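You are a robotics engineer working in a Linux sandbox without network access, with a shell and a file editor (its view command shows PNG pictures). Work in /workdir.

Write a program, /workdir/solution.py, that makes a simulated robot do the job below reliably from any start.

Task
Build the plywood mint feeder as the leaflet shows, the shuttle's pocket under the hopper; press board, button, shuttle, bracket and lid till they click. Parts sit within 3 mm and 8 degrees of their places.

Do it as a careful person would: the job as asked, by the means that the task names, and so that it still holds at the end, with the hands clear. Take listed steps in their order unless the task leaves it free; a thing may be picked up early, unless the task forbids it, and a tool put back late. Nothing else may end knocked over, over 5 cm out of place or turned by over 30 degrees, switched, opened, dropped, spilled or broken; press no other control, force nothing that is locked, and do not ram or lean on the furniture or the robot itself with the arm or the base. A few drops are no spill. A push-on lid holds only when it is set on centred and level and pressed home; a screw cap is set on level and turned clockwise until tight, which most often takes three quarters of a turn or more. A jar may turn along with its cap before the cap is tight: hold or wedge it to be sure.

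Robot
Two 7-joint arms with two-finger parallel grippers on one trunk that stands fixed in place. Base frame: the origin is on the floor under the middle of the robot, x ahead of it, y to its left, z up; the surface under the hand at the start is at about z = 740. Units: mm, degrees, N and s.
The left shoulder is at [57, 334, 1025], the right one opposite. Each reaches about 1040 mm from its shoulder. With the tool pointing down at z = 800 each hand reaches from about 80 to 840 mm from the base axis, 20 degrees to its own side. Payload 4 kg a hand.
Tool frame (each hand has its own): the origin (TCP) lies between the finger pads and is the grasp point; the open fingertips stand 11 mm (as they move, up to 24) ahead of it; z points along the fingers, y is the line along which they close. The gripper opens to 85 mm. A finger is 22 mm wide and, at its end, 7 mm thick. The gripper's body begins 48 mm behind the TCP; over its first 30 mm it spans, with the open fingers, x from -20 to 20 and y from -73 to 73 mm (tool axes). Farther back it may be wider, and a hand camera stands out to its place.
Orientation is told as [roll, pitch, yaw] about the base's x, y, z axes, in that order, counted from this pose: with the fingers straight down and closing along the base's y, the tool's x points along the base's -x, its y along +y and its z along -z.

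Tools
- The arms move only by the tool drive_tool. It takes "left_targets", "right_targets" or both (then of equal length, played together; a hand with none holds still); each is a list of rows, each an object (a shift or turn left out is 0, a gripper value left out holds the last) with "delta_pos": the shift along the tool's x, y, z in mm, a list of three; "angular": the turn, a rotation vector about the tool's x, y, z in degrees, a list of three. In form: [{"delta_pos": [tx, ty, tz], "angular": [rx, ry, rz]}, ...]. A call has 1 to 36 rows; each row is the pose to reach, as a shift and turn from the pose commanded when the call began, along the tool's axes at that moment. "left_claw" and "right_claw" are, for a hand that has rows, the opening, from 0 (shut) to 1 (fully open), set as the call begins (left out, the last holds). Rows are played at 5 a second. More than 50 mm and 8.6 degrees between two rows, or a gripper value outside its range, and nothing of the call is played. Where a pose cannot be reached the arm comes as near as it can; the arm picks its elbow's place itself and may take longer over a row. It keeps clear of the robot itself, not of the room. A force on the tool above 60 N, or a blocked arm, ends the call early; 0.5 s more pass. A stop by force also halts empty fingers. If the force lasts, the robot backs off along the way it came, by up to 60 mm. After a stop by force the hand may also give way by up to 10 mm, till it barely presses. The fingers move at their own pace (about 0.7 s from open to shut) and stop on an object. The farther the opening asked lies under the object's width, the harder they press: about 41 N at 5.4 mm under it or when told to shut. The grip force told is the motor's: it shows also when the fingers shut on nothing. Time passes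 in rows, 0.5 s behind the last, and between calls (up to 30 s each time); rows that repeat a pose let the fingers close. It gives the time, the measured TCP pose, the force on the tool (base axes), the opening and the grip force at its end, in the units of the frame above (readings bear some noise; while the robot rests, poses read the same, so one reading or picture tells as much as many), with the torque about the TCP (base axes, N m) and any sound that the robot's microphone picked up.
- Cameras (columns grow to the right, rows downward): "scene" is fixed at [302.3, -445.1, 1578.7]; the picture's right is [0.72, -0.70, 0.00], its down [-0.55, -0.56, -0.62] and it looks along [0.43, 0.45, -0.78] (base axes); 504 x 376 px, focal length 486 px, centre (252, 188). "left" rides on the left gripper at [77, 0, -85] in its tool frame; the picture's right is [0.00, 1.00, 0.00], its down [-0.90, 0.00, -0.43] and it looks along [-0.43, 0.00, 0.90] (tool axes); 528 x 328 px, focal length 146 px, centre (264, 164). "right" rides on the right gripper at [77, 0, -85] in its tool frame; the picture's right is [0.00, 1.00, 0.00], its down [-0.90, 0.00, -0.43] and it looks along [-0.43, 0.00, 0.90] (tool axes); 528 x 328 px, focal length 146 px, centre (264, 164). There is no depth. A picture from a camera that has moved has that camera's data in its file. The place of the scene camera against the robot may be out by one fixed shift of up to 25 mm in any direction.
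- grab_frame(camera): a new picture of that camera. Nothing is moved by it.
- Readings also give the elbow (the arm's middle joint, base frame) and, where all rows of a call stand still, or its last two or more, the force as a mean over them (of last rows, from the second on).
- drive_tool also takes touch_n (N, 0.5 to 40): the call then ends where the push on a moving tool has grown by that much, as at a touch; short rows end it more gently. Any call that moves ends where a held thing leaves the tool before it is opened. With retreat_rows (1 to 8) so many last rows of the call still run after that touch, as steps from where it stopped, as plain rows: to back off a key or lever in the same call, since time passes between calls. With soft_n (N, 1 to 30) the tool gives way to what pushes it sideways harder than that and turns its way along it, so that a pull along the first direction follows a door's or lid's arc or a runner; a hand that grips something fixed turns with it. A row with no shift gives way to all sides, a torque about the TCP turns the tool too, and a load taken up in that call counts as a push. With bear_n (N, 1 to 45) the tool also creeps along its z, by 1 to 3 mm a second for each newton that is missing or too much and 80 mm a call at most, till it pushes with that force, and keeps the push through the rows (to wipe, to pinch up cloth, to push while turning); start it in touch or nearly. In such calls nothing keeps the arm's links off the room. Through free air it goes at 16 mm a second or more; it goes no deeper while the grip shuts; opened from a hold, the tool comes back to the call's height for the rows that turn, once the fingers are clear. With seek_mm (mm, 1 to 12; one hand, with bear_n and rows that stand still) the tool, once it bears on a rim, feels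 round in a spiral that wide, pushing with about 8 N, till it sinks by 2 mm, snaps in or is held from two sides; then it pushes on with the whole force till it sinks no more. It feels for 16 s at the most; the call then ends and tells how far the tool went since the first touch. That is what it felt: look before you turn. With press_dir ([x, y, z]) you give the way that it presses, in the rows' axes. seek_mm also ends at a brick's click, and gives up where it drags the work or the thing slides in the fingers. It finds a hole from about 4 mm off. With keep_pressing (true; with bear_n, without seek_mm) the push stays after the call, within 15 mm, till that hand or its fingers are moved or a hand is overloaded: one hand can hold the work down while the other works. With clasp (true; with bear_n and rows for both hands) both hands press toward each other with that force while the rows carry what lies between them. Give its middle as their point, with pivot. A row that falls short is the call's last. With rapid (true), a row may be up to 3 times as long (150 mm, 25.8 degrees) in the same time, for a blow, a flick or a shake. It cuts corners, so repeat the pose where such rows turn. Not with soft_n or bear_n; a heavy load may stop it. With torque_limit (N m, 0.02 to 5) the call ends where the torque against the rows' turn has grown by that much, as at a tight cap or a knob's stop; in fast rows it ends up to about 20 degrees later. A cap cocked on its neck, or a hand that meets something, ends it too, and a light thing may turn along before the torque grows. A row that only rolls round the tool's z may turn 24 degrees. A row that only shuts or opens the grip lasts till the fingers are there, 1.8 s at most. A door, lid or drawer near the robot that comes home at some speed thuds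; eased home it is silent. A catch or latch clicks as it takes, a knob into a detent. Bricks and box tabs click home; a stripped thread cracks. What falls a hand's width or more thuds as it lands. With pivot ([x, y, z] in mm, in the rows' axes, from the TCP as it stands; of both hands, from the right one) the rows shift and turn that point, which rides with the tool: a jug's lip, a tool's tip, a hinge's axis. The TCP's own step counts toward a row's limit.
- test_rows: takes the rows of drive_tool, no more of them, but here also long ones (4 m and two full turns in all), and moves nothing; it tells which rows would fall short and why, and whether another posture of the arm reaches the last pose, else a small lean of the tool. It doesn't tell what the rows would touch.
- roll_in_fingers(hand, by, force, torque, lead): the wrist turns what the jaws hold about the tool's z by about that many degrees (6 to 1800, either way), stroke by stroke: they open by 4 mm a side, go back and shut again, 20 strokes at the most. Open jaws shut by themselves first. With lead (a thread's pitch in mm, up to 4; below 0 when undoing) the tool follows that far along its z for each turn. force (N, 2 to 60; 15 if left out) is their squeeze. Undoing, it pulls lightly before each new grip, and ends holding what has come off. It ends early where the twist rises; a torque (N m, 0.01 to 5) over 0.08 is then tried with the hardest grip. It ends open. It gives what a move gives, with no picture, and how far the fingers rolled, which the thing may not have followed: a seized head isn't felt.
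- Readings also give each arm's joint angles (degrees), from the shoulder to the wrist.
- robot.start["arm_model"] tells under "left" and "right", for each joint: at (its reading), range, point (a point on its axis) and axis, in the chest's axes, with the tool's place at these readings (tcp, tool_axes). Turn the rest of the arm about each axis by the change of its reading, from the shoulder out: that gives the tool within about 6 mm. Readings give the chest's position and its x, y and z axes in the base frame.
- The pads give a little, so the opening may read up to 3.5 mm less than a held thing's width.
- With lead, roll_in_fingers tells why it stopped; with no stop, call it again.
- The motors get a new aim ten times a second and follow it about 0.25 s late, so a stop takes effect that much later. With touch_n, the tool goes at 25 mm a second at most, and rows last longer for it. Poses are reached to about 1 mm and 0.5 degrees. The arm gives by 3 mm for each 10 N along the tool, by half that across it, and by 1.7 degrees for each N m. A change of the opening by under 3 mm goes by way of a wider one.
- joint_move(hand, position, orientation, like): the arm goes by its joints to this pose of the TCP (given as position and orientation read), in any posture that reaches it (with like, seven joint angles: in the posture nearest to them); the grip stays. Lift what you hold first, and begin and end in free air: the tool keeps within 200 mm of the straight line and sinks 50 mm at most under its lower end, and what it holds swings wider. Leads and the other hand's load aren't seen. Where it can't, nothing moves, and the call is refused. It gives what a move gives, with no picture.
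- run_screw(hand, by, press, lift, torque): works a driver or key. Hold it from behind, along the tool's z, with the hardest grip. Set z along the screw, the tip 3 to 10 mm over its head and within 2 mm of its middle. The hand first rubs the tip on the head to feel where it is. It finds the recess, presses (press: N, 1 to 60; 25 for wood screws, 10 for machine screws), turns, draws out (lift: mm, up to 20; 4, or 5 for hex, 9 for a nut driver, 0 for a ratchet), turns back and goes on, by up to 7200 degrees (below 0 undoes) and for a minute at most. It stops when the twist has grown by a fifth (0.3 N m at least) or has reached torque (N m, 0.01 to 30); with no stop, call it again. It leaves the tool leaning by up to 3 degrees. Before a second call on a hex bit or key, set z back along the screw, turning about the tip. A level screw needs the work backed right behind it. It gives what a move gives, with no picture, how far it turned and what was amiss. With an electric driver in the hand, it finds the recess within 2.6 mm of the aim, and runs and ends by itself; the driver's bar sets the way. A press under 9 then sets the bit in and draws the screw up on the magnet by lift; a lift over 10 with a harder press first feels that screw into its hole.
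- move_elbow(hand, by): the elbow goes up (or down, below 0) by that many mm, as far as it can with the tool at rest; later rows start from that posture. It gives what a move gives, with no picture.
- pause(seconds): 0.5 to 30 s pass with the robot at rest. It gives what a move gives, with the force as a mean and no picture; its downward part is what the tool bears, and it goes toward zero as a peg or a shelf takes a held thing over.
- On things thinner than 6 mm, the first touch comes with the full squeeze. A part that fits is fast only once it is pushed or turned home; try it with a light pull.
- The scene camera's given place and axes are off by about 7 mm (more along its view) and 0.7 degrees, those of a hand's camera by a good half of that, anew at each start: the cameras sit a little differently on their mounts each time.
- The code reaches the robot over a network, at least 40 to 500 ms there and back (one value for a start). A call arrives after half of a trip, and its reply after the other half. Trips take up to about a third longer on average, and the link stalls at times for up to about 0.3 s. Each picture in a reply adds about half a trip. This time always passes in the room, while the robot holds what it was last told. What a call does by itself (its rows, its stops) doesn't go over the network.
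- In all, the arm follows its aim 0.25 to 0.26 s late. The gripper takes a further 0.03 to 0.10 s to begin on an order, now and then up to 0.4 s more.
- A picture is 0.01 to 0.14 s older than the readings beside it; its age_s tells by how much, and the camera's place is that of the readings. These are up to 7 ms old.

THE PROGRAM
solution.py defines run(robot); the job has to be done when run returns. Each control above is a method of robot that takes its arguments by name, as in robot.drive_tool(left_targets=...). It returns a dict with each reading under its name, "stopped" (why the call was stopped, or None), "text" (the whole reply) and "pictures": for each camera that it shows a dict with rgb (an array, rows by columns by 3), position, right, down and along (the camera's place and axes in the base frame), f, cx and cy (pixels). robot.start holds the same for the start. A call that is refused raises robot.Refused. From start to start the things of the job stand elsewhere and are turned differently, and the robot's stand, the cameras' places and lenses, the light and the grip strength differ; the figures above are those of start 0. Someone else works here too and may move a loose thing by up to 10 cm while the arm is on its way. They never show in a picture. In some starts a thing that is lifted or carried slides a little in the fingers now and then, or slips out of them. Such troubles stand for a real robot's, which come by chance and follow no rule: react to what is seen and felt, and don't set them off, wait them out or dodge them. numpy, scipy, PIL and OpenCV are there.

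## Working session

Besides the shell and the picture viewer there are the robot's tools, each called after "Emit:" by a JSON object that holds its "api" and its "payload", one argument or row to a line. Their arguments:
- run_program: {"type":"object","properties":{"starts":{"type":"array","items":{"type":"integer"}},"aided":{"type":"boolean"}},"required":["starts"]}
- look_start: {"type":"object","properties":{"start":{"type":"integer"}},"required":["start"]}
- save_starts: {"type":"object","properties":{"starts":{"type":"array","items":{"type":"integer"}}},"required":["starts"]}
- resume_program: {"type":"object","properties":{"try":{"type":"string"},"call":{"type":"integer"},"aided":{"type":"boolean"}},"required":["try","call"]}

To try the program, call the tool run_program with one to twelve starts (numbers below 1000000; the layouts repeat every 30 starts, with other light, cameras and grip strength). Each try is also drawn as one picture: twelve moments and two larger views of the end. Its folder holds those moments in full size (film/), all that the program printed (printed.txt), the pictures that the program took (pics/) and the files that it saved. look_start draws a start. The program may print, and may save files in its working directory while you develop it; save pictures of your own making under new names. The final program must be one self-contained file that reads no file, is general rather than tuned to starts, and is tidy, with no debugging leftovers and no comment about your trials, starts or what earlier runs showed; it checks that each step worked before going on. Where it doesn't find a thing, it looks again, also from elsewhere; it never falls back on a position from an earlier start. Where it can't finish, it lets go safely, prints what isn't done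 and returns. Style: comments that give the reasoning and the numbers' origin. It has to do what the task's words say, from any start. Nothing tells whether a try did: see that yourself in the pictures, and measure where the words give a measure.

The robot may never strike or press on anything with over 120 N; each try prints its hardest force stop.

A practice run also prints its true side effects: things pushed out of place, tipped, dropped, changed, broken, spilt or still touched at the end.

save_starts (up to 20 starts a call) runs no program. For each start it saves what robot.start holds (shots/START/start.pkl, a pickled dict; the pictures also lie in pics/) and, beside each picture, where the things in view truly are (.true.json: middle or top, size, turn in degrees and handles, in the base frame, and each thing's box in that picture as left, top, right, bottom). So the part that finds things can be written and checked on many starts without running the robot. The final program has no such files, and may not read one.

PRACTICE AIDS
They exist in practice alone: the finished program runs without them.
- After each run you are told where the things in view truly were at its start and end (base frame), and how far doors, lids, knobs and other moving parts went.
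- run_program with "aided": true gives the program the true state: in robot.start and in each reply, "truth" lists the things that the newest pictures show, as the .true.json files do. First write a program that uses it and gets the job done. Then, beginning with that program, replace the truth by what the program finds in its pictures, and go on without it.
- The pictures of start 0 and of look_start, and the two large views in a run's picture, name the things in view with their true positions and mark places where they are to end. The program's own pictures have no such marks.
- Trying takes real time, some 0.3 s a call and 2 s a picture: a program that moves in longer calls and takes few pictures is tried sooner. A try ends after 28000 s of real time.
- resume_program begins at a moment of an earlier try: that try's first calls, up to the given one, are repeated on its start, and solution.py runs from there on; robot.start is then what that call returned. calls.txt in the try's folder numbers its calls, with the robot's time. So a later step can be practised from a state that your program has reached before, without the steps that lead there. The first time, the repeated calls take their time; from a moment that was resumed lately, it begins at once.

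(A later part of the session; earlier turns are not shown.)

```bash
cd /workdir && cat src/a_*.py src/b_*.py
```

```text
"""Builds the plywood mint feeder with two arms and their hand cameras.

Every thing on the mat has a small solid model. The models are matched to the pictures, first by
colour and then by their edges, and the same models keep the hands clear of the work.
"""
import collections
import contextlib
import functools
import itertools
import math

import cv2
import numpy as np
from scipy import ndimage
from scipy.spatial import ConvexHull
from scipy.spatial.transform import Rotation

# ---------------------------------------------------------------------------
# Poses: 4 x 4 matrices, in mm and degrees
# ---------------------------------------------------------------------------

UP = np.array([0.0, 0.0, 1.0])
TOOL_DOWN = np.diag([-1.0, 1.0, -1.0, 1.0])  # the tool at orientation [0, 0, 0]


def shift(x=0.0, y=0.0, z=0.0):
    pose = np.eye(4)
    pose[:3, 3] = x, y, z
    return pose


def turn(x=0.0, y=0.0, z=0.0):
    """The rotation with this rotation vector."""
    pose = np.eye(4)
    pose[:3, :3] = cv2.Rodrigues(np.radians([x, y, z]))[0]
    return pose


def twist(six):
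    return shift(*six[:3]) @ turn(*six[3:6])


def inv(pose):
    out = np.eye(4)
    out[:3, :3] = pose[:3, :3].T
    out[:3, 3] = -pose[:3, :3].T @ pose[:3, 3]
    return out


def apply(pose, points):
    return np.asarray(points, float) @ pose[:3, :3].T + pose[:3, 3]


def rotvec(pose):
    return Rotation.from_matrix(pose[:3, :3]).as_rotvec(degrees=True)


def gap(a, b):
    """Distance and angle between two poses."""
    return np.linalg.norm(a[:3, 3] - b[:3, 3]), np.linalg.norm(rotvec(inv(a) @ b))


def heading(pose):
    return math.degrees(math.atan2(pose[1, 0], pose[0, 0]))


def lean(pose):
    """Angle between the pose's z and the vertical."""
    return math.degrees(math.acos(np.clip(pose[2, 2], -1, 1)))


def wrap(angle):
    return (angle + 180.0) % 360.0 - 180.0


def unit(v):
    return v / np.maximum(np.linalg.norm(v, axis=-1, keepdims=True), 1e-9)


def swing(a, b):
    """The shortest rotation that takes the unit vector a to b."""
    axis = np.cross(a, b)
    if np.linalg.norm(axis) < 1e-6:
        axis = np.cross(a, np.eye(3)[np.argmin(np.abs(a))])
    return turn(*(unit(axis) * math.degrees(math.acos(np.clip(np.dot(a, b), -1, 1)))))


def between(a, b, share):
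    """The pose that share of the way from a to b."""
    out = a @ turn(*(rotvec(inv(a) @ b) * share))
    out[:3, 3] = a[:3, 3] + share * (b[:3, 3] - a[:3, 3])
    return out


# ---------------------------------------------------------------------------
# Shapes: convex solids with convex holes, which rays can be cast at
# ---------------------------------------------------------------------------

MAT, WOOD, BURNT, ORANGE, RED, WHITE, BLUE, GREEN, BLACK, STEEL, GREY, GLASS, HAND = range(13)


def circle(radius, x=0.0, y=0.0, corners=24):
    """A polygon with the circle's mean radius."""
    angles = 2 * np.pi * np.arange(corners) / corners
    radius = radius * (1 + (np.pi / corners) ** 2 / 3)
    return np.c_[x + radius * np.cos(angles), y + radius * np.sin(angles)]


def rectangle(length, width, x=0.0, y=0.0, radius=0.0):
    points = []
    for k, (sx, sy) in enumerate(((1, 1), (-1, 1), (-1, -1), (1, -1))):
        for angle in np.radians(90 * k + np.linspace(0, 90, 5)) if radius else [0.0]:
            points.append((x + sx * (length / 2 - radius) + radius * np.cos(angle),
                           y + sy * (width / 2 - radius) + radius * np.sin(angle)))
    return np.array(points)


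class Solid:
    """A convex outline (anticlockwise) drawn from z0 to z1, where it may have become another."""

    def __init__(self, outline, z0, z1, material=MAT, upper=None, side=None, holes=(), pose=None):
        pose = np.eye(4) if pose is None else pose
        count = len(outline)
        low = apply(pose, np.c_[outline, np.full(count, z0)])
        high = apply(pose, np.c_[outline if upper is None else upper, np.full(count, z1)])
        low_next, high_next = np.roll(low, -1, 0), np.roll(high, -1, 0)
        sides = unit(np.cross(low_next - low + high_next - high, high - low))
        top = np.tile(pose[:3, 2], (count, 1))
        self.normals = np.r_[sides, -top[:1], top[:1]]
        self.offsets = (self.normals * np.r_[low, low[:1], high[:1]]).sum(1)
        self.side = material if side is None else side
        self.materials = np.r_[np.full(count, self.side), material, material]
        self.corners = np.r_[low, high]
        self.centre = self.corners.mean(0)
        self.radius = np.linalg.norm(self.corners - self.centre, axis=1).max()
        self.holes = holes
        # An edge is its two ends and the normals of the two faces that meet in it.
        self.edges = np.concatenate([np.stack([low, low_next, sides, -top], 1),
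                                     np.stack([high, high_next, sides, top], 1),
                                     np.stack([low, high, sides, np.roll(sides, 1, 0)], 1)])
        for hole in holes:
            edges = hole.edges.copy()
            edges[:, 2] *= -1
            edges[2 * len(edges) // 3:, 3] *= -1
            self.edges = np.r_[self.edges, edges]

    def span(self, origin, rays):
        """Where the rays enter and leave the convex body, and through which faces."""
        rate = rays @ self.normals.T
        rate[np.abs(rate) < 1e-9] = 1e-9
        reach = (self.offsets - self.normals @ origin) / rate
        entry, leave = np.where(rate < 0, reach, -1e9), np.where(rate > 0, reach, 1e9)
        face_in, face_out, rows = entry.argmax(1), leave.argmin(1), np.arange(len(rays))
        return entry[rows, face_in], leave[rows, face_out], face_in, face_out

    def cast(self, origin, rays):
        near, far, face, _ = self.span(origin, rays)
        normal, material = self.normals[face], self.materials[face]
        for hole in self.holes:
            hole_near, hole_far, _, face = hole.span(origin, rays)
            through = (hole_near <= near + 1e-3) & (hole_far > near)
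            near = np.where(through, hole_far + 1e-3, near)
            normal[through], material[through] = -hole.normals[face[through]], self.side
        return np.where((near < far) & (near > 0), near, np.inf), normal, material

    def depth_of(self, points):
        """How far the points lie outside (below 0: inside); holes count as filled."""
        return (points @ self.normals.T - self.offsets).max(1)


class Shape:
    def __init__(self, *solids):
        self.solids = solids
        self.edges = np.concatenate([s.edges for s in solids])
        self.corners = np.concatenate([s.corners for s in solids])
        self.low, self.high = self.corners.min(0), self.corners.max(0)
        self.centre = (self.low + self.high) / 2
        self.radius = np.linalg.norm(self.corners - self.centre, axis=1).max()

    def depth_of(self, points):
        return np.min([solid.depth_of(points) for solid in self.solids], axis=0)

    def skin(self):
        """Points on the surface, close enough that nothing 6 mm thick passes between them."""
        points = [self.corners]
        for solid in self.solids:
            spacing = 4.0 if solid.radius < 30 else 6.0 if solid.radius < 50 else 8.0
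            for a, b, c in solid.corners[ConvexHull(solid.corners).simplices]:
                count = int(max(np.linalg.norm(b - a), np.linalg.norm(c - a)) / spacing * 2) + 2
                s, t = np.mgrid[0:1:count * 1j, 0:1:count * 1j].reshape(2, -1, 1)
                face = (a + s * (b - a) + t * (c - a))[(s + t <= 1.001).ravel()]
                points.append(face[np.unique(np.round(face / spacing), axis=0, return_index=True)[1]])
        points = np.concatenate(points)
        return points[np.unique(np.round(points / 3), axis=0, return_index=True)[1]]


def cast(scene, origin, rays):
    """First hits of unit rays in a list of (shape, pose): distance, normal, material, list index."""
    distance, normal = np.full(len(rays), np.inf), np.tile(UP, (len(rays), 1))
    material, owner = np.full(len(rays), MAT), np.full(len(rays), -1)

    def aimed_at(body, start, directions):
        towards = body.centre - start
        return towards @ towards - np.maximum(directions @ towards, 0) ** 2 <= body.radius ** 2

    for index, (shape, pose) in enumerate(scene):
        start, local = apply(inv(pose), origin), rays @ pose[:3, :3]
        if not aimed_at(shape, start, local).any():
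            continue
        for solid in shape.solids:
            rows = np.flatnonzero(aimed_at(solid, start, local))
            if len(rows):
                far, faces, stuff = solid.cast(start, local[rows])
                first = far < distance[rows]
                rows = rows[first]
                distance[rows], normal[rows] = far[first], faces[first] @ pose[:3, :3].T
                material[rows], owner[rows] = stuff[first], index
    return distance, normal, material, owner


# ---------------------------------------------------------------------------
# The kit. Sizes are measured from close pictures of the parts, to about 0.3 mm. Each frame has
# its origin in the part's foot and its axes along those of the finished feeder.
# ---------------------------------------------------------------------------

ON_EDGE = turn(*[120 / 3 ** 0.5] * 3)  # draws an outline in the y-z plane, and its depth along x


def rod(radius, z0, z1, material=MAT, x=0.0, y=0.0, **more):
    return Solid(circle(radius, x, y, 24 if radius > 4 else 12), z0, z1, material, **more)


def block(length, width, z0, z1, material=MAT, x=0.0, y=0.0, radius=0.0, **more):
    return Solid(rectangle(length, width, x, y, radius), z0, z1, material, **more)


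def outline_round(*point_lists):
    points = np.concatenate(point_lists)
    return points[ConvexHull(points).vertices]


def arc(radius, first, last, count, x=0.0, y=0.0):
    angles = np.radians(np.linspace(first, last, count))
    return np.c_[x + radius * np.cos(angles), y + radius * np.sin(angles)]


# What counts against a pinch. A poor one serves only to bring a part to where a better one is free.
GOOD, FAIR, POOR = 0.0, 1.5, 4.0


class Pinch:
    """Where the pads may close on a part: the middle between them, the line and the width.

    The fingertips go `depth` past the middle. With no line, any line across the part's z will do.
    A `thin` wall is squeezed with about half of the full force.
    """

    def __init__(self, middle, line, width, depth, cost=GOOD, thin=False):
        self.middle, self.width, self.depth = np.array(middle, float), width, depth
        self.line = None if line is None else np.array(line, float)
        self.cost, self.thin = cost, thin


class Kind:
    """A sort of thing: its shape, the colour that it is found by and how it can be gripped.

    `folds` is 0 for a round thing, 2 for one that is the same after a half turn, else 1.
    """

    def __init__(self, name, shape, colour, folds=1, pinches=(), rests=()):
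        self.name, self.shape, self.colour, self.folds = name, shape, colour, folds
        self.pinches = pinches
        self.rests = rests or [np.eye(4)]  # as it is laid out; first, as on the bare mat

    def falls(self):
        """The other ways it can come to lie: on the faces of its hull that its weight is over."""
        shape = self.shape
        steps = [np.linspace(a, b, 25) for a, b in zip(shape.low, shape.high)]
        cells = np.stack(np.meshgrid(*steps), -1).reshape(-1, 3)
        weight = cells[shape.depth_of(cells) < 0].mean(0)
        faces = ConvexHull(shape.corners).equations
        heights = -(faces[:, :3] @ weight + faces[:, 3])
        downs, poses = [-UP], []
        for face, height in sorted(zip(faces, heights), key=lambda pair: pair[1]):
            down = face[:3]
            turns = range(0, 360, 360 // self.folds if self.folds else 5)
            same = np.array([apply(turn(z=angle), down) for angle in turns])
            if (faces[:, :3] @ (weight + height * down) + faces[:, 3]).max() < 0.05 \
                    and (same @ np.array(downs).T).max() < math.cos(math.radians(20)):
                downs.append(down)
                poses.append(shift(z=-face[3]) @ swing(down, -UP))
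        return poses

    def leans(self):
        """Attitudes all round, some 30 degrees apart, for a thing that has fallen against another."""
        spins = range(0, 360 // self.folds if self.folds else 1, 45)
        return [self.grounded(turn(y=angle) @ turn(z=spin))
                for angle in (25, 50, 75, 105, 130, 155) for spin in spins]

    def grounded(self, pose):
        """That attitude, with the middle over the origin and the lowest point at z = 0."""
        lowest = apply(pose, self.shape.corners)[:, 2].min()
        return shift(*-apply(pose, self.shape.centre)[:2], -lowest) @ pose


X_LINE, Y_LINE = (1, 0, 0), (0, 1, 0)

BASE = Kind("base", Shape(
    block(190, 140, 0, 15, WOOD, radius=8, side=BURNT,
          holes=[block(6.4, 32.4, 4, 15, x=x, y=34) for x in (-76, 76)]),
    rod(21, 15, 17, ORANGE, -31, 22, holes=[rod(19.3, 15, 17, x=-31, y=22)]),
    rod(15, 15, 25, BLACK, 52, -36, holes=[rod(10.8, 15, 25, x=52, y=-36)]),
    block(29, 18, 15, 59, ORANGE, 5.5, 53, holes=[block(24.5, 14, 49, 59, x=5.5, y=53)]),
    *[rod(radius, z0, z1, BLACK, x, y) for x in (-69, -7) for y in (-20, -52)
      for radius, z0, z1 in ((3.5, 15, 19), (1.3, 19, 23))]),
    WOOD, pinches=[Pinch((5.5, 53, 42), Y_LINE, 18, 12), Pinch((5.5, 53, 42), X_LINE, 29, 12, FAIR)])

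BOARD = Kind("board", Shape(
    block(72, 54, 0, 1.6, BLACK,
          holes=[rod(2.1, 0, 1.6, x=x, y=y) for x in (-31, 31) for y in (-16, 16)]),
    block(15.4, 12, 1.6, 8.2, STEEL, -29.8, -1.6),
    *[block(46.6, 6, 1.6, 10, BLACK, y=y) for y in (-23.8, 23.8)]),
    BLACK, pinches=[*[Pinch((x, 0, 4), Y_LINE, 54, 4, FAIR if x else GOOD) for x in (0, -16, 16)],
                    *[Pinch((0, y, 7), X_LINE, 46.6, 3.5, POOR) for y in (-23.8, 23.8)]])

BUTTON = Kind("button", Shape(
    rod(10, 0, 10, BLACK), rod(15.3, 10, 17.6, BLACK), rod(11.6, 17.6, 20.5, RED),
    Solid(circle(11.6), 20.5, 23, RED, upper=circle(5))),
    RED, 0, [Pinch((0, 0, 14), None, 30.6, 2.5)])

CUP = Kind("cup", Shape(
    Solid(circle(18.3), 0, 24.5, GREEN, upper=circle(21.9),
          holes=[Solid(circle(17.5), 2, 24.5, upper=circle(20.7))]),
    rod(22.5, 24.5, 30, GREEN, holes=[rod(20.7, 24.5, 30)])),
    GREEN, 0, [Pinch((0, 0, 26), None, 44.7, 6, thin=True)])

SERVO = Kind("servo", Shape(
    block(22.5, 12, 0, 22, BLUE), block(32, 12, 16.2, 18.1, BLUE),
    rod(5, 22, 29.5, BLUE, -5.5), rod(2.3, 29.5, 34, WHITE, -5.5)),
    BLUE, pinches=[Pinch((0, 0, 17), Y_LINE, 12, 4.5), Pinch((0, 0, 17), X_LINE, 32, 4.5, FAIR)])

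WALL = Kind("wall", Shape(
    Solid(rectangle(58, 58, 0, 40), -3, 3, WOOD, side=BURNT, pose=ON_EDGE,
          holes=[rod(11, -3, 3, y=40, pose=ON_EDGE)]),
    Solid(outline_round(rectangle(20, 6, 0, 72), rectangle(15.5, 9, 0, 73.5)), -3, 3, WOOD,
          side=BURNT, pose=ON_EDGE),
    Solid(rectangle(32, 11, 0, 5.5), -3, 3, WOOD, side=BURNT, pose=ON_EDGE)),
    WOOD, 2, [Pinch((0, 0, 62), X_LINE, 6, 8), Pinch((0, 0, 54), Y_LINE, 58, 8, FAIR)],
    # It can't stand on its tab, but does in the rack, whose slots end 4 mm over the mat.
    rests=[shift(z=3) @ turn(y=90), shift(z=4)])

DECK = Kind("deck", Shape(
    block(176, 58, 0, 6, WOOD, radius=5, side=BURNT,
          holes=[block(6.6, 20.6, 0, 6, x=-76), block(6.6, 20.6, 0, 6, x=76),
                 rod(12.5, 0, 6, x=-22, y=-4), rod(7, 0, 6, y=19)]),
    *[rod(2.9, 6, 14, WOOD, 58, y, side=BURNT) for y in (5, -13)]),
    WOOD, pinches=[*[Pinch((x, 0, 3), Y_LINE, 58, 5, FAIR if x else GOOD) for x in (0, -20, 20, -45, 45)],
                   Pinch((58, 5, 11), None, 5.8, 3, POOR)],
    # It may lie on its 12 mm stand, or hang off it with an end or with a long side.
    rests=[np.eye(4), shift(z=12), shift(z=9) @ turn(y=6), shift(z=9) @ turn(y=-6),
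           shift(z=10) @ turn(x=19), shift(z=10) @ turn(x=-19)])

SHUTTLE = Kind("shuttle", Shape(
    Solid(outline_round(arc(15.3, -148, -54, 9, 22, -23), arc(47.3, -46.3, 34.4, 14),
                        arc(7.8, 115, 210, 8)), 0, 4.8, WHITE, holes=[rod(11.7, 0, 4.8, x=22, y=-23)]),
    rod(7.4, 4.8, 17.6, WHITE)),
    WHITE, pinches=[Pinch((0, 0, 12), None, 15, 5.5), Pinch((19.8, 0, 2.4), X_LINE, 55.1, 4, POOR)])

BRACKET = Kind("bracket", Shape(
    rod(17.5, 7, 21, ORANGE, holes=[rod(15.5, 8, 21), rod(11.7, 7, 8.01)]),
    block(16, 34, 0, 20, ORANGE, 36, radius=2, holes=[rod(3.2, 0, 20, x=36, y=y) for y in (-9, 9)]),
    block(14, 14, 7, 16, ORANGE, 22.5)),
    ORANGE, pinches=[Pinch((36, 0, 12), Y_LINE, 34, 5.5), Pinch((0, 0, 14), None, 35, 5, POOR),
                     Pinch((13.2, 0, 14), X_LINE, 61.5, 6, POOR)],
    rests=[shift(z=-4.4) @ turn(y=-8.5), np.eye(4)])  # the ring's weight tips it off its block

TUBE = Kind("tube", Shape(rod(14, 0, 60, GLASS), rod(14, 60, 71.5, GREEN), rod(14, 71.5, 85, GLASS)),
            GREEN, 0, [Pinch((0, 0, z), None, 28, 12, cost, True) for z, cost in ((62, GOOD), (45, FAIR))])

LID = Kind("lid", Shape(rod(16.7, 0, 11.8, RED)), RED, 0, [Pinch((0, 0, 6), None, 33.5, 5, thin=True)])

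# Things that are no part of the feeder, and stay where they are.
LEAFLET = Kind("leaflet", Shape(
    Solid(np.array([(-96.0, 0), (96, 0), (39, 265)]), -210, 210, WHITE, pose=ON_EDGE)), WHITE)
RACK = Kind("rack", Shape(block(100, 68, 0, 15, GREY, radius=5)), GREY, 2)
STAND = Kind("deck stand", Shape(block(10, 38, 0, 12, GREY, -50), block(10, 38, 0, 12, GREY, 50),
                                 block(90, 12, 0, 4, GREY)), GREY, 2)
PAD = Kind("bracket pad", Shape(block(26, 26, 0, 6.5, GREY)), GREY, 2)


# ---------------------------------------------------------------------------
# The hand, in its tool frame: the data sheet's figures, the rest measured from the other camera
# ---------------------------------------------------------------------------

def tip_reach(opening):
    """How far the fingertips stand ahead of the TCP: 11 mm open and 24 shut, on a 57 mm link."""
    return math.sqrt(57.15 ** 2 - (opening / 2 - 5.5) ** 2) - 32.6


@functools.lru_cache(None)
def hand_shape(opening):
    """The hand at a whole number of mm of opening. The first four solids are the two fingers."""
    inner, tip = opening / 2, tip_reach(opening)
    knee = (inner + 31, tip - 46)
    outer = math.hypot(60, 0.45 * inner)  # the outer links' elbows spread from 60 to 63 mm
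    fingers, links = [], []
    for side in (1, -1):
        def plate(half, *corners):
            return Solid(outline_round(np.array(corners) * (side, 1)), -half, half, HAND, pose=ON_EDGE)

        fingers += [plate(11, (inner, tip), (inner + 7.5, tip), (inner + 7.5, tip - 38), (inner, tip - 38)),
                    plate(11, (inner + 7.5, tip - 6), (inner + 14, tip - 8), (inner + 14, tip - 38),
                          (inner + 7.5, tip - 38))]
        links += [plate(14, (inner, tip - 38), (inner + 16, tip - 38), knee, (inner + 31, tip - 58),
                        (inner + 2, tip - 52)),
                  plate(20, (inner + 2, tip - 46), (inner + 16, tip - 44), (22, -78), (6, -84)),
                  plate(13, knee, (inner + 35, tip - 54), (outer + 6, -92), (30, -100),
                        (inner + 18, tip - 54))]
    palm = np.array([(20.0, -48), (-20, -48), (-41, -78), (-38, -100), (38, -100), (41, -78)])
    return Shape(*fingers, *links, Solid(outline_round(palm), -21, 21, HAND, pose=ON_EDGE),
                 rod(39, -190, -98, HAND), block(28, 36, -128, -78, HAND, -44))


# These ride behind or round the camera, so they are in the way but never in its picture.
WRIST = Shape(block(66, 46, -128, -79, HAND, 69), block(50, 112, -192, -124, HAND, 61),
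              rod(47, -340, -190, HAND))
```

```bash
cd /workdir && cat src/c_*.py
```

```text
# ---------------------------------------------------------------------------
# Pictures
# ---------------------------------------------------------------------------

# The colours below are measured in pictures that were scaled to give the mat the first of them.
TYPICAL = np.array([(105, 125, 90), (180, 148, 89), (65, 50, 32), (165, 82, 26), (180, 52, 39),
                    (205, 202, 172), (42, 56, 110), (34, 84, 36), (45, 43, 33), (160, 155, 128),
                    (62, 61, 52), (140, 158, 123), (25, 25, 22)], float)  # of a face that looks up

# For each material, in light and in shade: the mean, spread and correlations of colour_features.
COLOUR_CLOUDS = (
    (MAT, (-0.15, -0.29, 4.78), (0.02, 0.03, 0.14), (0.22, 0.09, 0.19)),
    (WOOD, (0.18, -0.46, 4.98), (0.03, 0.04, 0.15), (-0.49, -0.25, 0.31)),
    (WOOD, (0.20, -0.47, 4.44), (0.04, 0.05, 0.19), (-0.44, -0.02, 0.07)),
    (BURNT, (0.21, -0.31, 4.18), (0.04, 0.06, 0.19), (-0.30, -0.09, 0.15)),
    (BURNT, (0.15, -0.41, 3.72), (0.14, 0.19, 0.33), (-0.61, -0.49, 0.27)),
    (ORANGE, (0.63, -0.90, 4.28), (0.10, 0.21, 0.33), (-0.75, -0.69, 0.56)),
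    (RED, (1.03, -0.23, 4.46), (0.19, 0.06, 0.24), (-0.63, -0.62, 0.67)),
    (WHITE, (0.01, -0.16, 5.29), (0.03, 0.03, 0.16), (-0.22, -0.02, 0.20)),
    (BLUE, (-0.20, 0.46, 4.23), (0.12, 0.28, 0.33), (-0.84, 0.60, -0.47)),
    (GREEN, (-0.69, -0.64, 3.79), (0.25, 0.16, 0.42), (0.91, 0.70, 0.75)),
    (BLACK, (0.04, -0.19, 3.97), (0.06, 0.07, 0.50), (-0.08, -0.05, 0.30)),
    (STEEL, (0.03, -0.17, 4.95), (0.05, 0.06, 0.43), (-0.48, -0.15, 0.51)),
    (GREY, (0.02, -0.12, 4.21), (0.03, 0.03, 0.18), (0.06, 0.01, 0.22)),
    (GLASS, (-0.11, -0.22, 4.63), (0.03, 0.04, 0.16), (0.40, 0.12, 0.20)),
)

# Gloss and shade make one material look like another; that counts for so much.
ALIKE = np.eye(HAND + 1, dtype=np.float32)
ALIKE[WOOD, BURNT] = ALIKE[BLACK, BURNT] = ALIKE[BURNT, GREY] = ALIKE[STEEL, GREY] = 0.5
ALIKE[BURNT, WOOD] = ALIKE[BLACK, STEEL] = ALIKE[WHITE, STEEL] = ALIKE[GREY, BLACK] = 0.7
ALIKE[BURNT, BLACK] = ALIKE[BLACK, GREY] = ALIKE[STEEL, WHITE] = 1.0
ALIKE[MAT, GLASS] = ALIKE[GLASS, MAT] = ALIKE[STEEL, BLACK] = 0.3


def colour_features(rgb):
    """Redness, blueness and brightness, as logarithms; the 12 tames the grain of dark pixels."""
    red, green, blue = np.moveaxis(np.log(rgb + 12.0), -1, 0)
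    return np.stack([red - green, blue - green, (red + green + blue) / 3], -1)


def material_shares(rgb):
    """For each colour, how likely each material is."""
    features = colour_features(rgb).reshape(-1, 3).astype(np.float32)
    odds = np.zeros((HAND + 1, len(features)), np.float32)
    for material, mean, spread, (a, b, c) in COLOUR_CLOUDS:
        cloud = np.outer(spread, spread) * [[1, a, b], [a, 1, c], [b, c, 1]]
        root = np.linalg.cholesky(np.linalg.inv(cloud)).astype(np.float32)
        far = (((features - np.float32(mean)) @ root) ** 2).sum(1)
        odds[material] += np.prod(np.diag(root)) * (1 + far / 8) ** -5.5  # Student's t, 8 degrees
    odds /= odds.sum(0) + 0.1  # the rest is for colours that nothing of the kit has
    return (ALIKE @ odds).reshape(len(ALIKE), *rgb.shape[:-1])


class Lens:
    """What is learnt about one hand's camera: the error of its mount and its colour of the mat."""

    def __init__(self):
        self.error = np.eye(4)
        self.mat = None


def picture_pose(picture):
    pose = shift(*picture["position"])
    u, _, v = np.linalg.svd(np.c_[picture["right"], picture["down"], picture["along"]])
    pose[:3, :3] = u @ v
    return pose


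class View:
    """One picture of a hand's camera, in colours that are evened out by those of the mat."""

    def __init__(self, picture, lens, tool, opening):
        self.lens, self.tool, self.stated = lens, tool, picture_pose(picture)
        self.hand = (hand_shape(round(np.clip(opening, 0, 85))), tool)
        self.focal, self.middle = picture["f"], np.array([picture["cx"], picture["cy"]]) - 0.5
        rgb = np.asarray(picture["rgb"], np.float32)
        self.size = np.array(rgb.shape[1::-1])
        self.rgb = rgb * np.float32(TYPICAL[MAT] / self.mat_colour(rgb))
        self.claims = {}

    def mat_colour(self, rgb):
        """The first picture is taken from high up, where the mat fills the middle of the view."""
        rows, columns = rgb.shape[:2]
        if self.lens.mat is None:
            middle = rgb[rows // 5:rows // 2, columns // 4:-columns // 4]
            self.lens.mat = np.median(middle.reshape(-1, 3), 0)
        sample = rgb[::4, ::4].reshape(-1, 3)
        off = np.abs(colour_features(sample) - colour_features(self.lens.mat))
        mat = sample[(off < (0.07, 0.1, 0.5)).all(1)]
        return np.median(mat, 0) if len(mat) > len(sample) // 20 else self.lens.mat

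    @property
    def pose(self):
        return self.stated @ self.lens.error

    def project(self, points):
        """Pixels; what lies behind the camera comes out far outside the picture."""
        local = apply(inv(self.pose), points)
        pixels = local[..., :2] / np.maximum(local[..., 2:], 1) * self.focal + self.middle
        return np.where(local[..., 2:] > 1, pixels, -1e4)

    def rays(self, pixels):
        local = np.c_[(pixels - self.middle) / self.focal, np.ones(len(pixels))]
        return unit(local) @ self.pose[:3, :3].T

    def cast(self, scene, pixels):
        return cast(scene, self.pose[:3, 3], self.rays(pixels))

    def scale(self, point):
        """Pixels for each mm at that point."""
        return self.focal / max(apply(inv(self.pose), point)[2], 20)

    def sample(self, image, pixels):
        pixels = np.float32(pixels)
        return cv2.remap(image, pixels[..., 0], pixels[..., 1], cv2.INTER_LINEAR)

    def render(self, scene):
        """Material and list index of what each pixel should show, in blocks of 2 x 2 pixels."""
        grid = np.stack(np.meshgrid(*[np.arange(0.5, n, 2) for n in self.size]), -1)
        _, _, material, owner = self.cast(scene, grid.reshape(-1, 2))
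        return [cv2.resize(np.int16(image).reshape(grid.shape[:2]), tuple(self.size),
                           interpolation=cv2.INTER_NEAREST) for image in (material, owner)]

    def clear(self):
        """1 where the camera's own hand is not in the way. The links are only roughly known."""
        local = apply(inv(self.pose) @ self.tool, self.hand[0].corners)
        mask, first = np.ones(self.size[::-1], np.uint8), 0
        for index, solid in enumerate(self.hand[0].solids):
            corners, first = local[first:first + len(solid.corners)], first + len(solid.corners)
            if corners[:, 2].min() > 1:
                outline = cv2.convexHull(np.int32(np.round(self.project(apply(self.tool, solid.corners)))))
                cv2.fillConvexPoly(mask, outline, 0)
                cv2.polylines(mask, [outline], True, 0, 3 if index < 4 else 9)
        mask[:4] = mask[-4:] = mask[:, :4] = mask[:, -4:] = 0
        return mask

    def shows(self, points):
        pixels = np.clip(np.round(self.project(points)), 0, self.size - 1).astype(int)
        return self.clear[pixels[..., 1], pixels[..., 0]] > 0

    def shares(self):
        return material_shares(self.rgb)

    def unclaimed(self, things):
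        """1 where the picture shows something else than the hand and these things."""
        mask = self.clear.copy()
        for thing in things:
            key = (thing.kind.name, thing.pose.tobytes())
            if key not in self.claims:
                material, owner = self.render([thing.body])
                agrees = np.take_along_axis(self.shares, material[None], 0)[0] > 0.4
                claim = (owner == 0) & (agrees | (thing.kind is LEAFLET))  # it pictures every part
                self.claims[key] = cv2.dilate(np.uint8(claim), np.ones((3, 3), np.uint8)) > 0
            mask[self.claims[key]] = 0
        return np.float32(mask)

    def expected_edges(self, shape, pose, others, spacing):
        """Points along the shape's edges that should show, each with the direction across the edge
        in the picture and the step in colour that is expected there."""
        edges, eye = shape.edges, apply(inv(pose), self.pose[:3, 3])
        facing = np.einsum("ij,ikj->ki", eye - edges[:, :2].mean(1), edges[:, 2:]) > 0
        sharp = (edges[:, 2] * edges[:, 3]).sum(1) < SMOOTH
        ends = apply(pose, edges[(facing[0] != facing[1]) | (sharp & facing[0]), :2])
        ends = ends[apply(inv(self.pose), ends)[..., 2].min(1) > 5]
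        along = np.diff(self.project(ends), axis=1)[:, 0]
        lengths = np.minimum(np.linalg.norm(along, axis=1), 600) + 1e-6
        marks = np.arange(spacing / 2, lengths.sum(), spacing)
        which = np.searchsorted(np.cumsum(lengths), marks)
        back = (np.cumsum(lengths)[which] - marks) / lengths[which]
        points = ends[which, 1] + back[:, None] * (ends[which, 0] - ends[which, 1])
        keep = self.shows(points)
        points, across = points[keep], unit(along[which][keep])[:, ::-1] * (-1, 1)
        # An edge counts if it is in front, and is the strongest within 1.5 pixels.
        beside = self.project(points) + np.array([-1.5, -0.2, 0.2, 1.5])[:, None, None] * across
        far, normal, material, owner = self.cast([(shape, pose), *others], beside.reshape(-1, 2))
        far, material, owner = far.reshape(4, -1), material.reshape(4, -1), owner.reshape(4, -1)
        normal = normal.reshape(4, -1, 3)
        same = (material[1:] == material[:-1]) & ((normal[1:] * normal[:-1]).sum(2) > SMOOTH)
        steps = np.diff(TYPICAL[material] * (0.65 + 0.35 * np.clip(normal[..., 2:], 0, 1)), axis=0)
        size = np.linalg.norm(steps, axis=2) * ~same
        distance = np.linalg.norm(points - self.pose[:3, 3], axis=1)
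        own = np.where(owner[1:3] == 0, far[1:3], np.inf).min(0)
        keep = (np.abs(own - distance) < 2.5 + distance / self.focal) & (far[1:3].min(0) > own - 2) \
            & (size[1] > 14) & (same[::2] | (size[::2] + 20 < 0.9 * size[1])).all(0)
        return points[keep], across[keep], steps[1, keep]

    def edges(self, shape, pose, others, reach):
        """The expected edge points with how far off, in pixels, and how clear each is in the picture."""
        spacing = np.clip(self.scale(apply(pose, shape.centre)) * shape.radius / 25, 1, 4)
        points, across, step = self.expected_edges(shape, pose, others, spacing)
        if not len(points):
            return points, across, np.zeros(0), np.zeros(0)
        places = np.arange(-reach - 1.5, reach + 1.51, 0.5)
        lines = self.project(points)[:, None] + places[:, None] * across[:, None]
        along = across[:, None, ::-1] * (1, -1)
        profile = sum(self.sample(self.rgb, lines + side * along) for side in (-0.7, 0, 0.7)) / 3
        rise, places = profile[:, 4:] - profile[:, :-4], places[2:-2]
        size = np.linalg.norm(rise, axis=2)
        peak = (size[:, 1:-1] >= size[:, :-2]) & (size[:, 1:-1] > size[:, 2:])
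        fitting = (rise * unit(step)[:, None]).sum(2)[:, 1:-1] > 0.3 * size[:, 1:-1]
        # A step much stronger than the expected one is no better a match for that.
        strength = np.minimum(size[:, 1:-1] / np.clip(0.4 * np.linalg.norm(step, axis=1), 16, 45)[:, None], 1.5)
        merit = peak * fitting * strength * np.exp(-0.8 * (places[1:-1] / reach) ** 2)
        rows, best = np.arange(len(points)), merit.argmax(1)
        before, at, after = (size[rows, best + k] for k in range(3))
        off = places[best + 1] + 0.25 * np.clip((before - after) / np.minimum(before - 2 * at + after, -1e-6), -1, 1)
        clarity = np.clip(1.5 * (peak * fitting * strength)[rows, best] - 0.3, 0, 1)
        return points, across, off, clarity


SMOOTH = 0.68  # faces that differ by under 47 degrees show no edge between them


def edge_equations(view, shape, pose, others, reach, axes):
    """Least squares for one view. The unknowns are the shift and turn of the shape about its centre,
    along `axes`, and those of the camera on its mount."""
    points, across, off, clarity = view.edges(shape, pose, others, reach)
    local = apply(inv(view.pose), points)
    # How a pixel moves across its edge as the point moves in the camera's frame.
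    rate = np.c_[across, -(across * local[:, :2]).sum(1) / local[:, 2]] * view.focal / local[:, 2:]
    moved, lever = rate @ view.pose[:3, :3].T @ axes, (points - apply(pose, shape.centre)) @ axes
    slope = np.c_[moved, np.radians(np.cross(lever, moved)), -rate, -np.radians(np.cross(local, rate))]
    # Neighbouring points share their errors: a view is worth 60 points of 0.3 pixels at most.
    weight = clarity / (1 + (off / max(0.4, reach / 3)) ** 2) / 0.3 ** 2 * 60 / (60 + len(off))
    return slope.T @ (slope * weight[:, None]), slope.T @ (weight * off)


def nudged(shape, pose, change, axes):
    frame = shift(*apply(pose, shape.centre))
    frame[:3, :3] = axes
    return frame @ twist(change) @ inv(frame) @ pose


def fit(shape, pose, views, doubt, others=(), reaches=(6, 4, 3, 2, 2), axes=np.eye(3)):
    """Moves the pose till the shape's edges lie on those in the views.

    `doubt` is how far the given pose may be out, in shifts along and turns about `axes`. Each
    round looks for the edges within its reach, in pixels.
    """
    trust, change = np.maximum(doubt, 1e-3) ** -2.0, np.zeros(6)
    for reach in reaches:
        system, pull, now = np.diag(trust), -trust * change, nudged(shape, pose, change, axes)
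        for view in views:
            matrix, vector = edge_equations(view, shape, now, others, reach, axes)
            system, pull = system + matrix[:6, :6], pull + vector[:6]
        change += np.linalg.solve(system, pull)
    return nudged(shape, pose, change, axes)


def calibrate(things, doubts, views, reaches):
    """Fits the things and the mounts of the cameras together. A mount may be out by some 5 mm and
    0.4 degrees; that shows because the views look at the same things from many sides."""
    lenses = list(dict.fromkeys(view.lens for view in views))
    trust = np.maximum(np.concatenate([*doubts, *[(5, 5, 5, 0.4, 0.4, 0.4)] * len(lenses)]), 1e-3) ** -2.0
    firsts, count = [thing.pose for thing in things], len(things)
    change = np.array([np.zeros(6)] * count + [np.r_[each.error[:3, 3], rotvec(each.error)] for each in lenses])
    for reach in reaches:
        system, pull = np.diag(trust), -trust * change.ravel()
        for (k, thing), view in itertools.product(enumerate(things), views):
            others = [other.body for other in things if other is not thing]
            matrix, vector = edge_equations(view, *thing.body, others, reach, np.eye(3))
            rows = np.r_[6 * k + np.arange(6), 6 * (count + lenses.index(view.lens)) + np.arange(6)]
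            system[np.ix_(rows, rows)] += matrix
            pull[rows] += vector
        change += np.linalg.solve(system, pull).reshape(-1, 6)
        for thing, first, six in zip(things, firsts, change):
            thing.pose = nudged(thing.kind.shape, first, six, np.eye(3))
        for lens, six in zip(lenses, change[count:]):
            lens.error = twist(six)


def match(shape, pose, views, others=()):
    """How well the views bear the pose out, from 0 to 1: by the edges found in their places and by
    the colours between them."""
    found = count = alike = area = 0.0
    for view in views:
        _, _, off, clarity = view.edges(shape, pose, others, 2)
        found, count = found + (clarity * np.exp(-off ** 2)).sum(), count + len(off)
        corners = np.clip(view.project(apply(pose, shape.corners)), 0, view.size - 1)
        low, high = np.int32(corners.min(0)), np.int32(corners.max(0)) + 1
        step = max(1, int((high - low).max()) // 50)
        pixels = np.mgrid[low[0]:high[0]:step, low[1]:high[1]:step].reshape(2, -1).T
        pixels = pixels[view.clear[pixels[:, 1], pixels[:, 0]] > 0]
        _, _, material, owner = view.cast([(shape, pose), *others], pixels)
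        own = owner == 0
        shares = material_shares(view.rgb[pixels[own, 1], pixels[own, 0]])
        alike += shares[material[own], np.arange(own.sum())].sum() * step ** 2
        area += own.sum() * step ** 2
    return found / (count + 5), alike / (area + 5)
```

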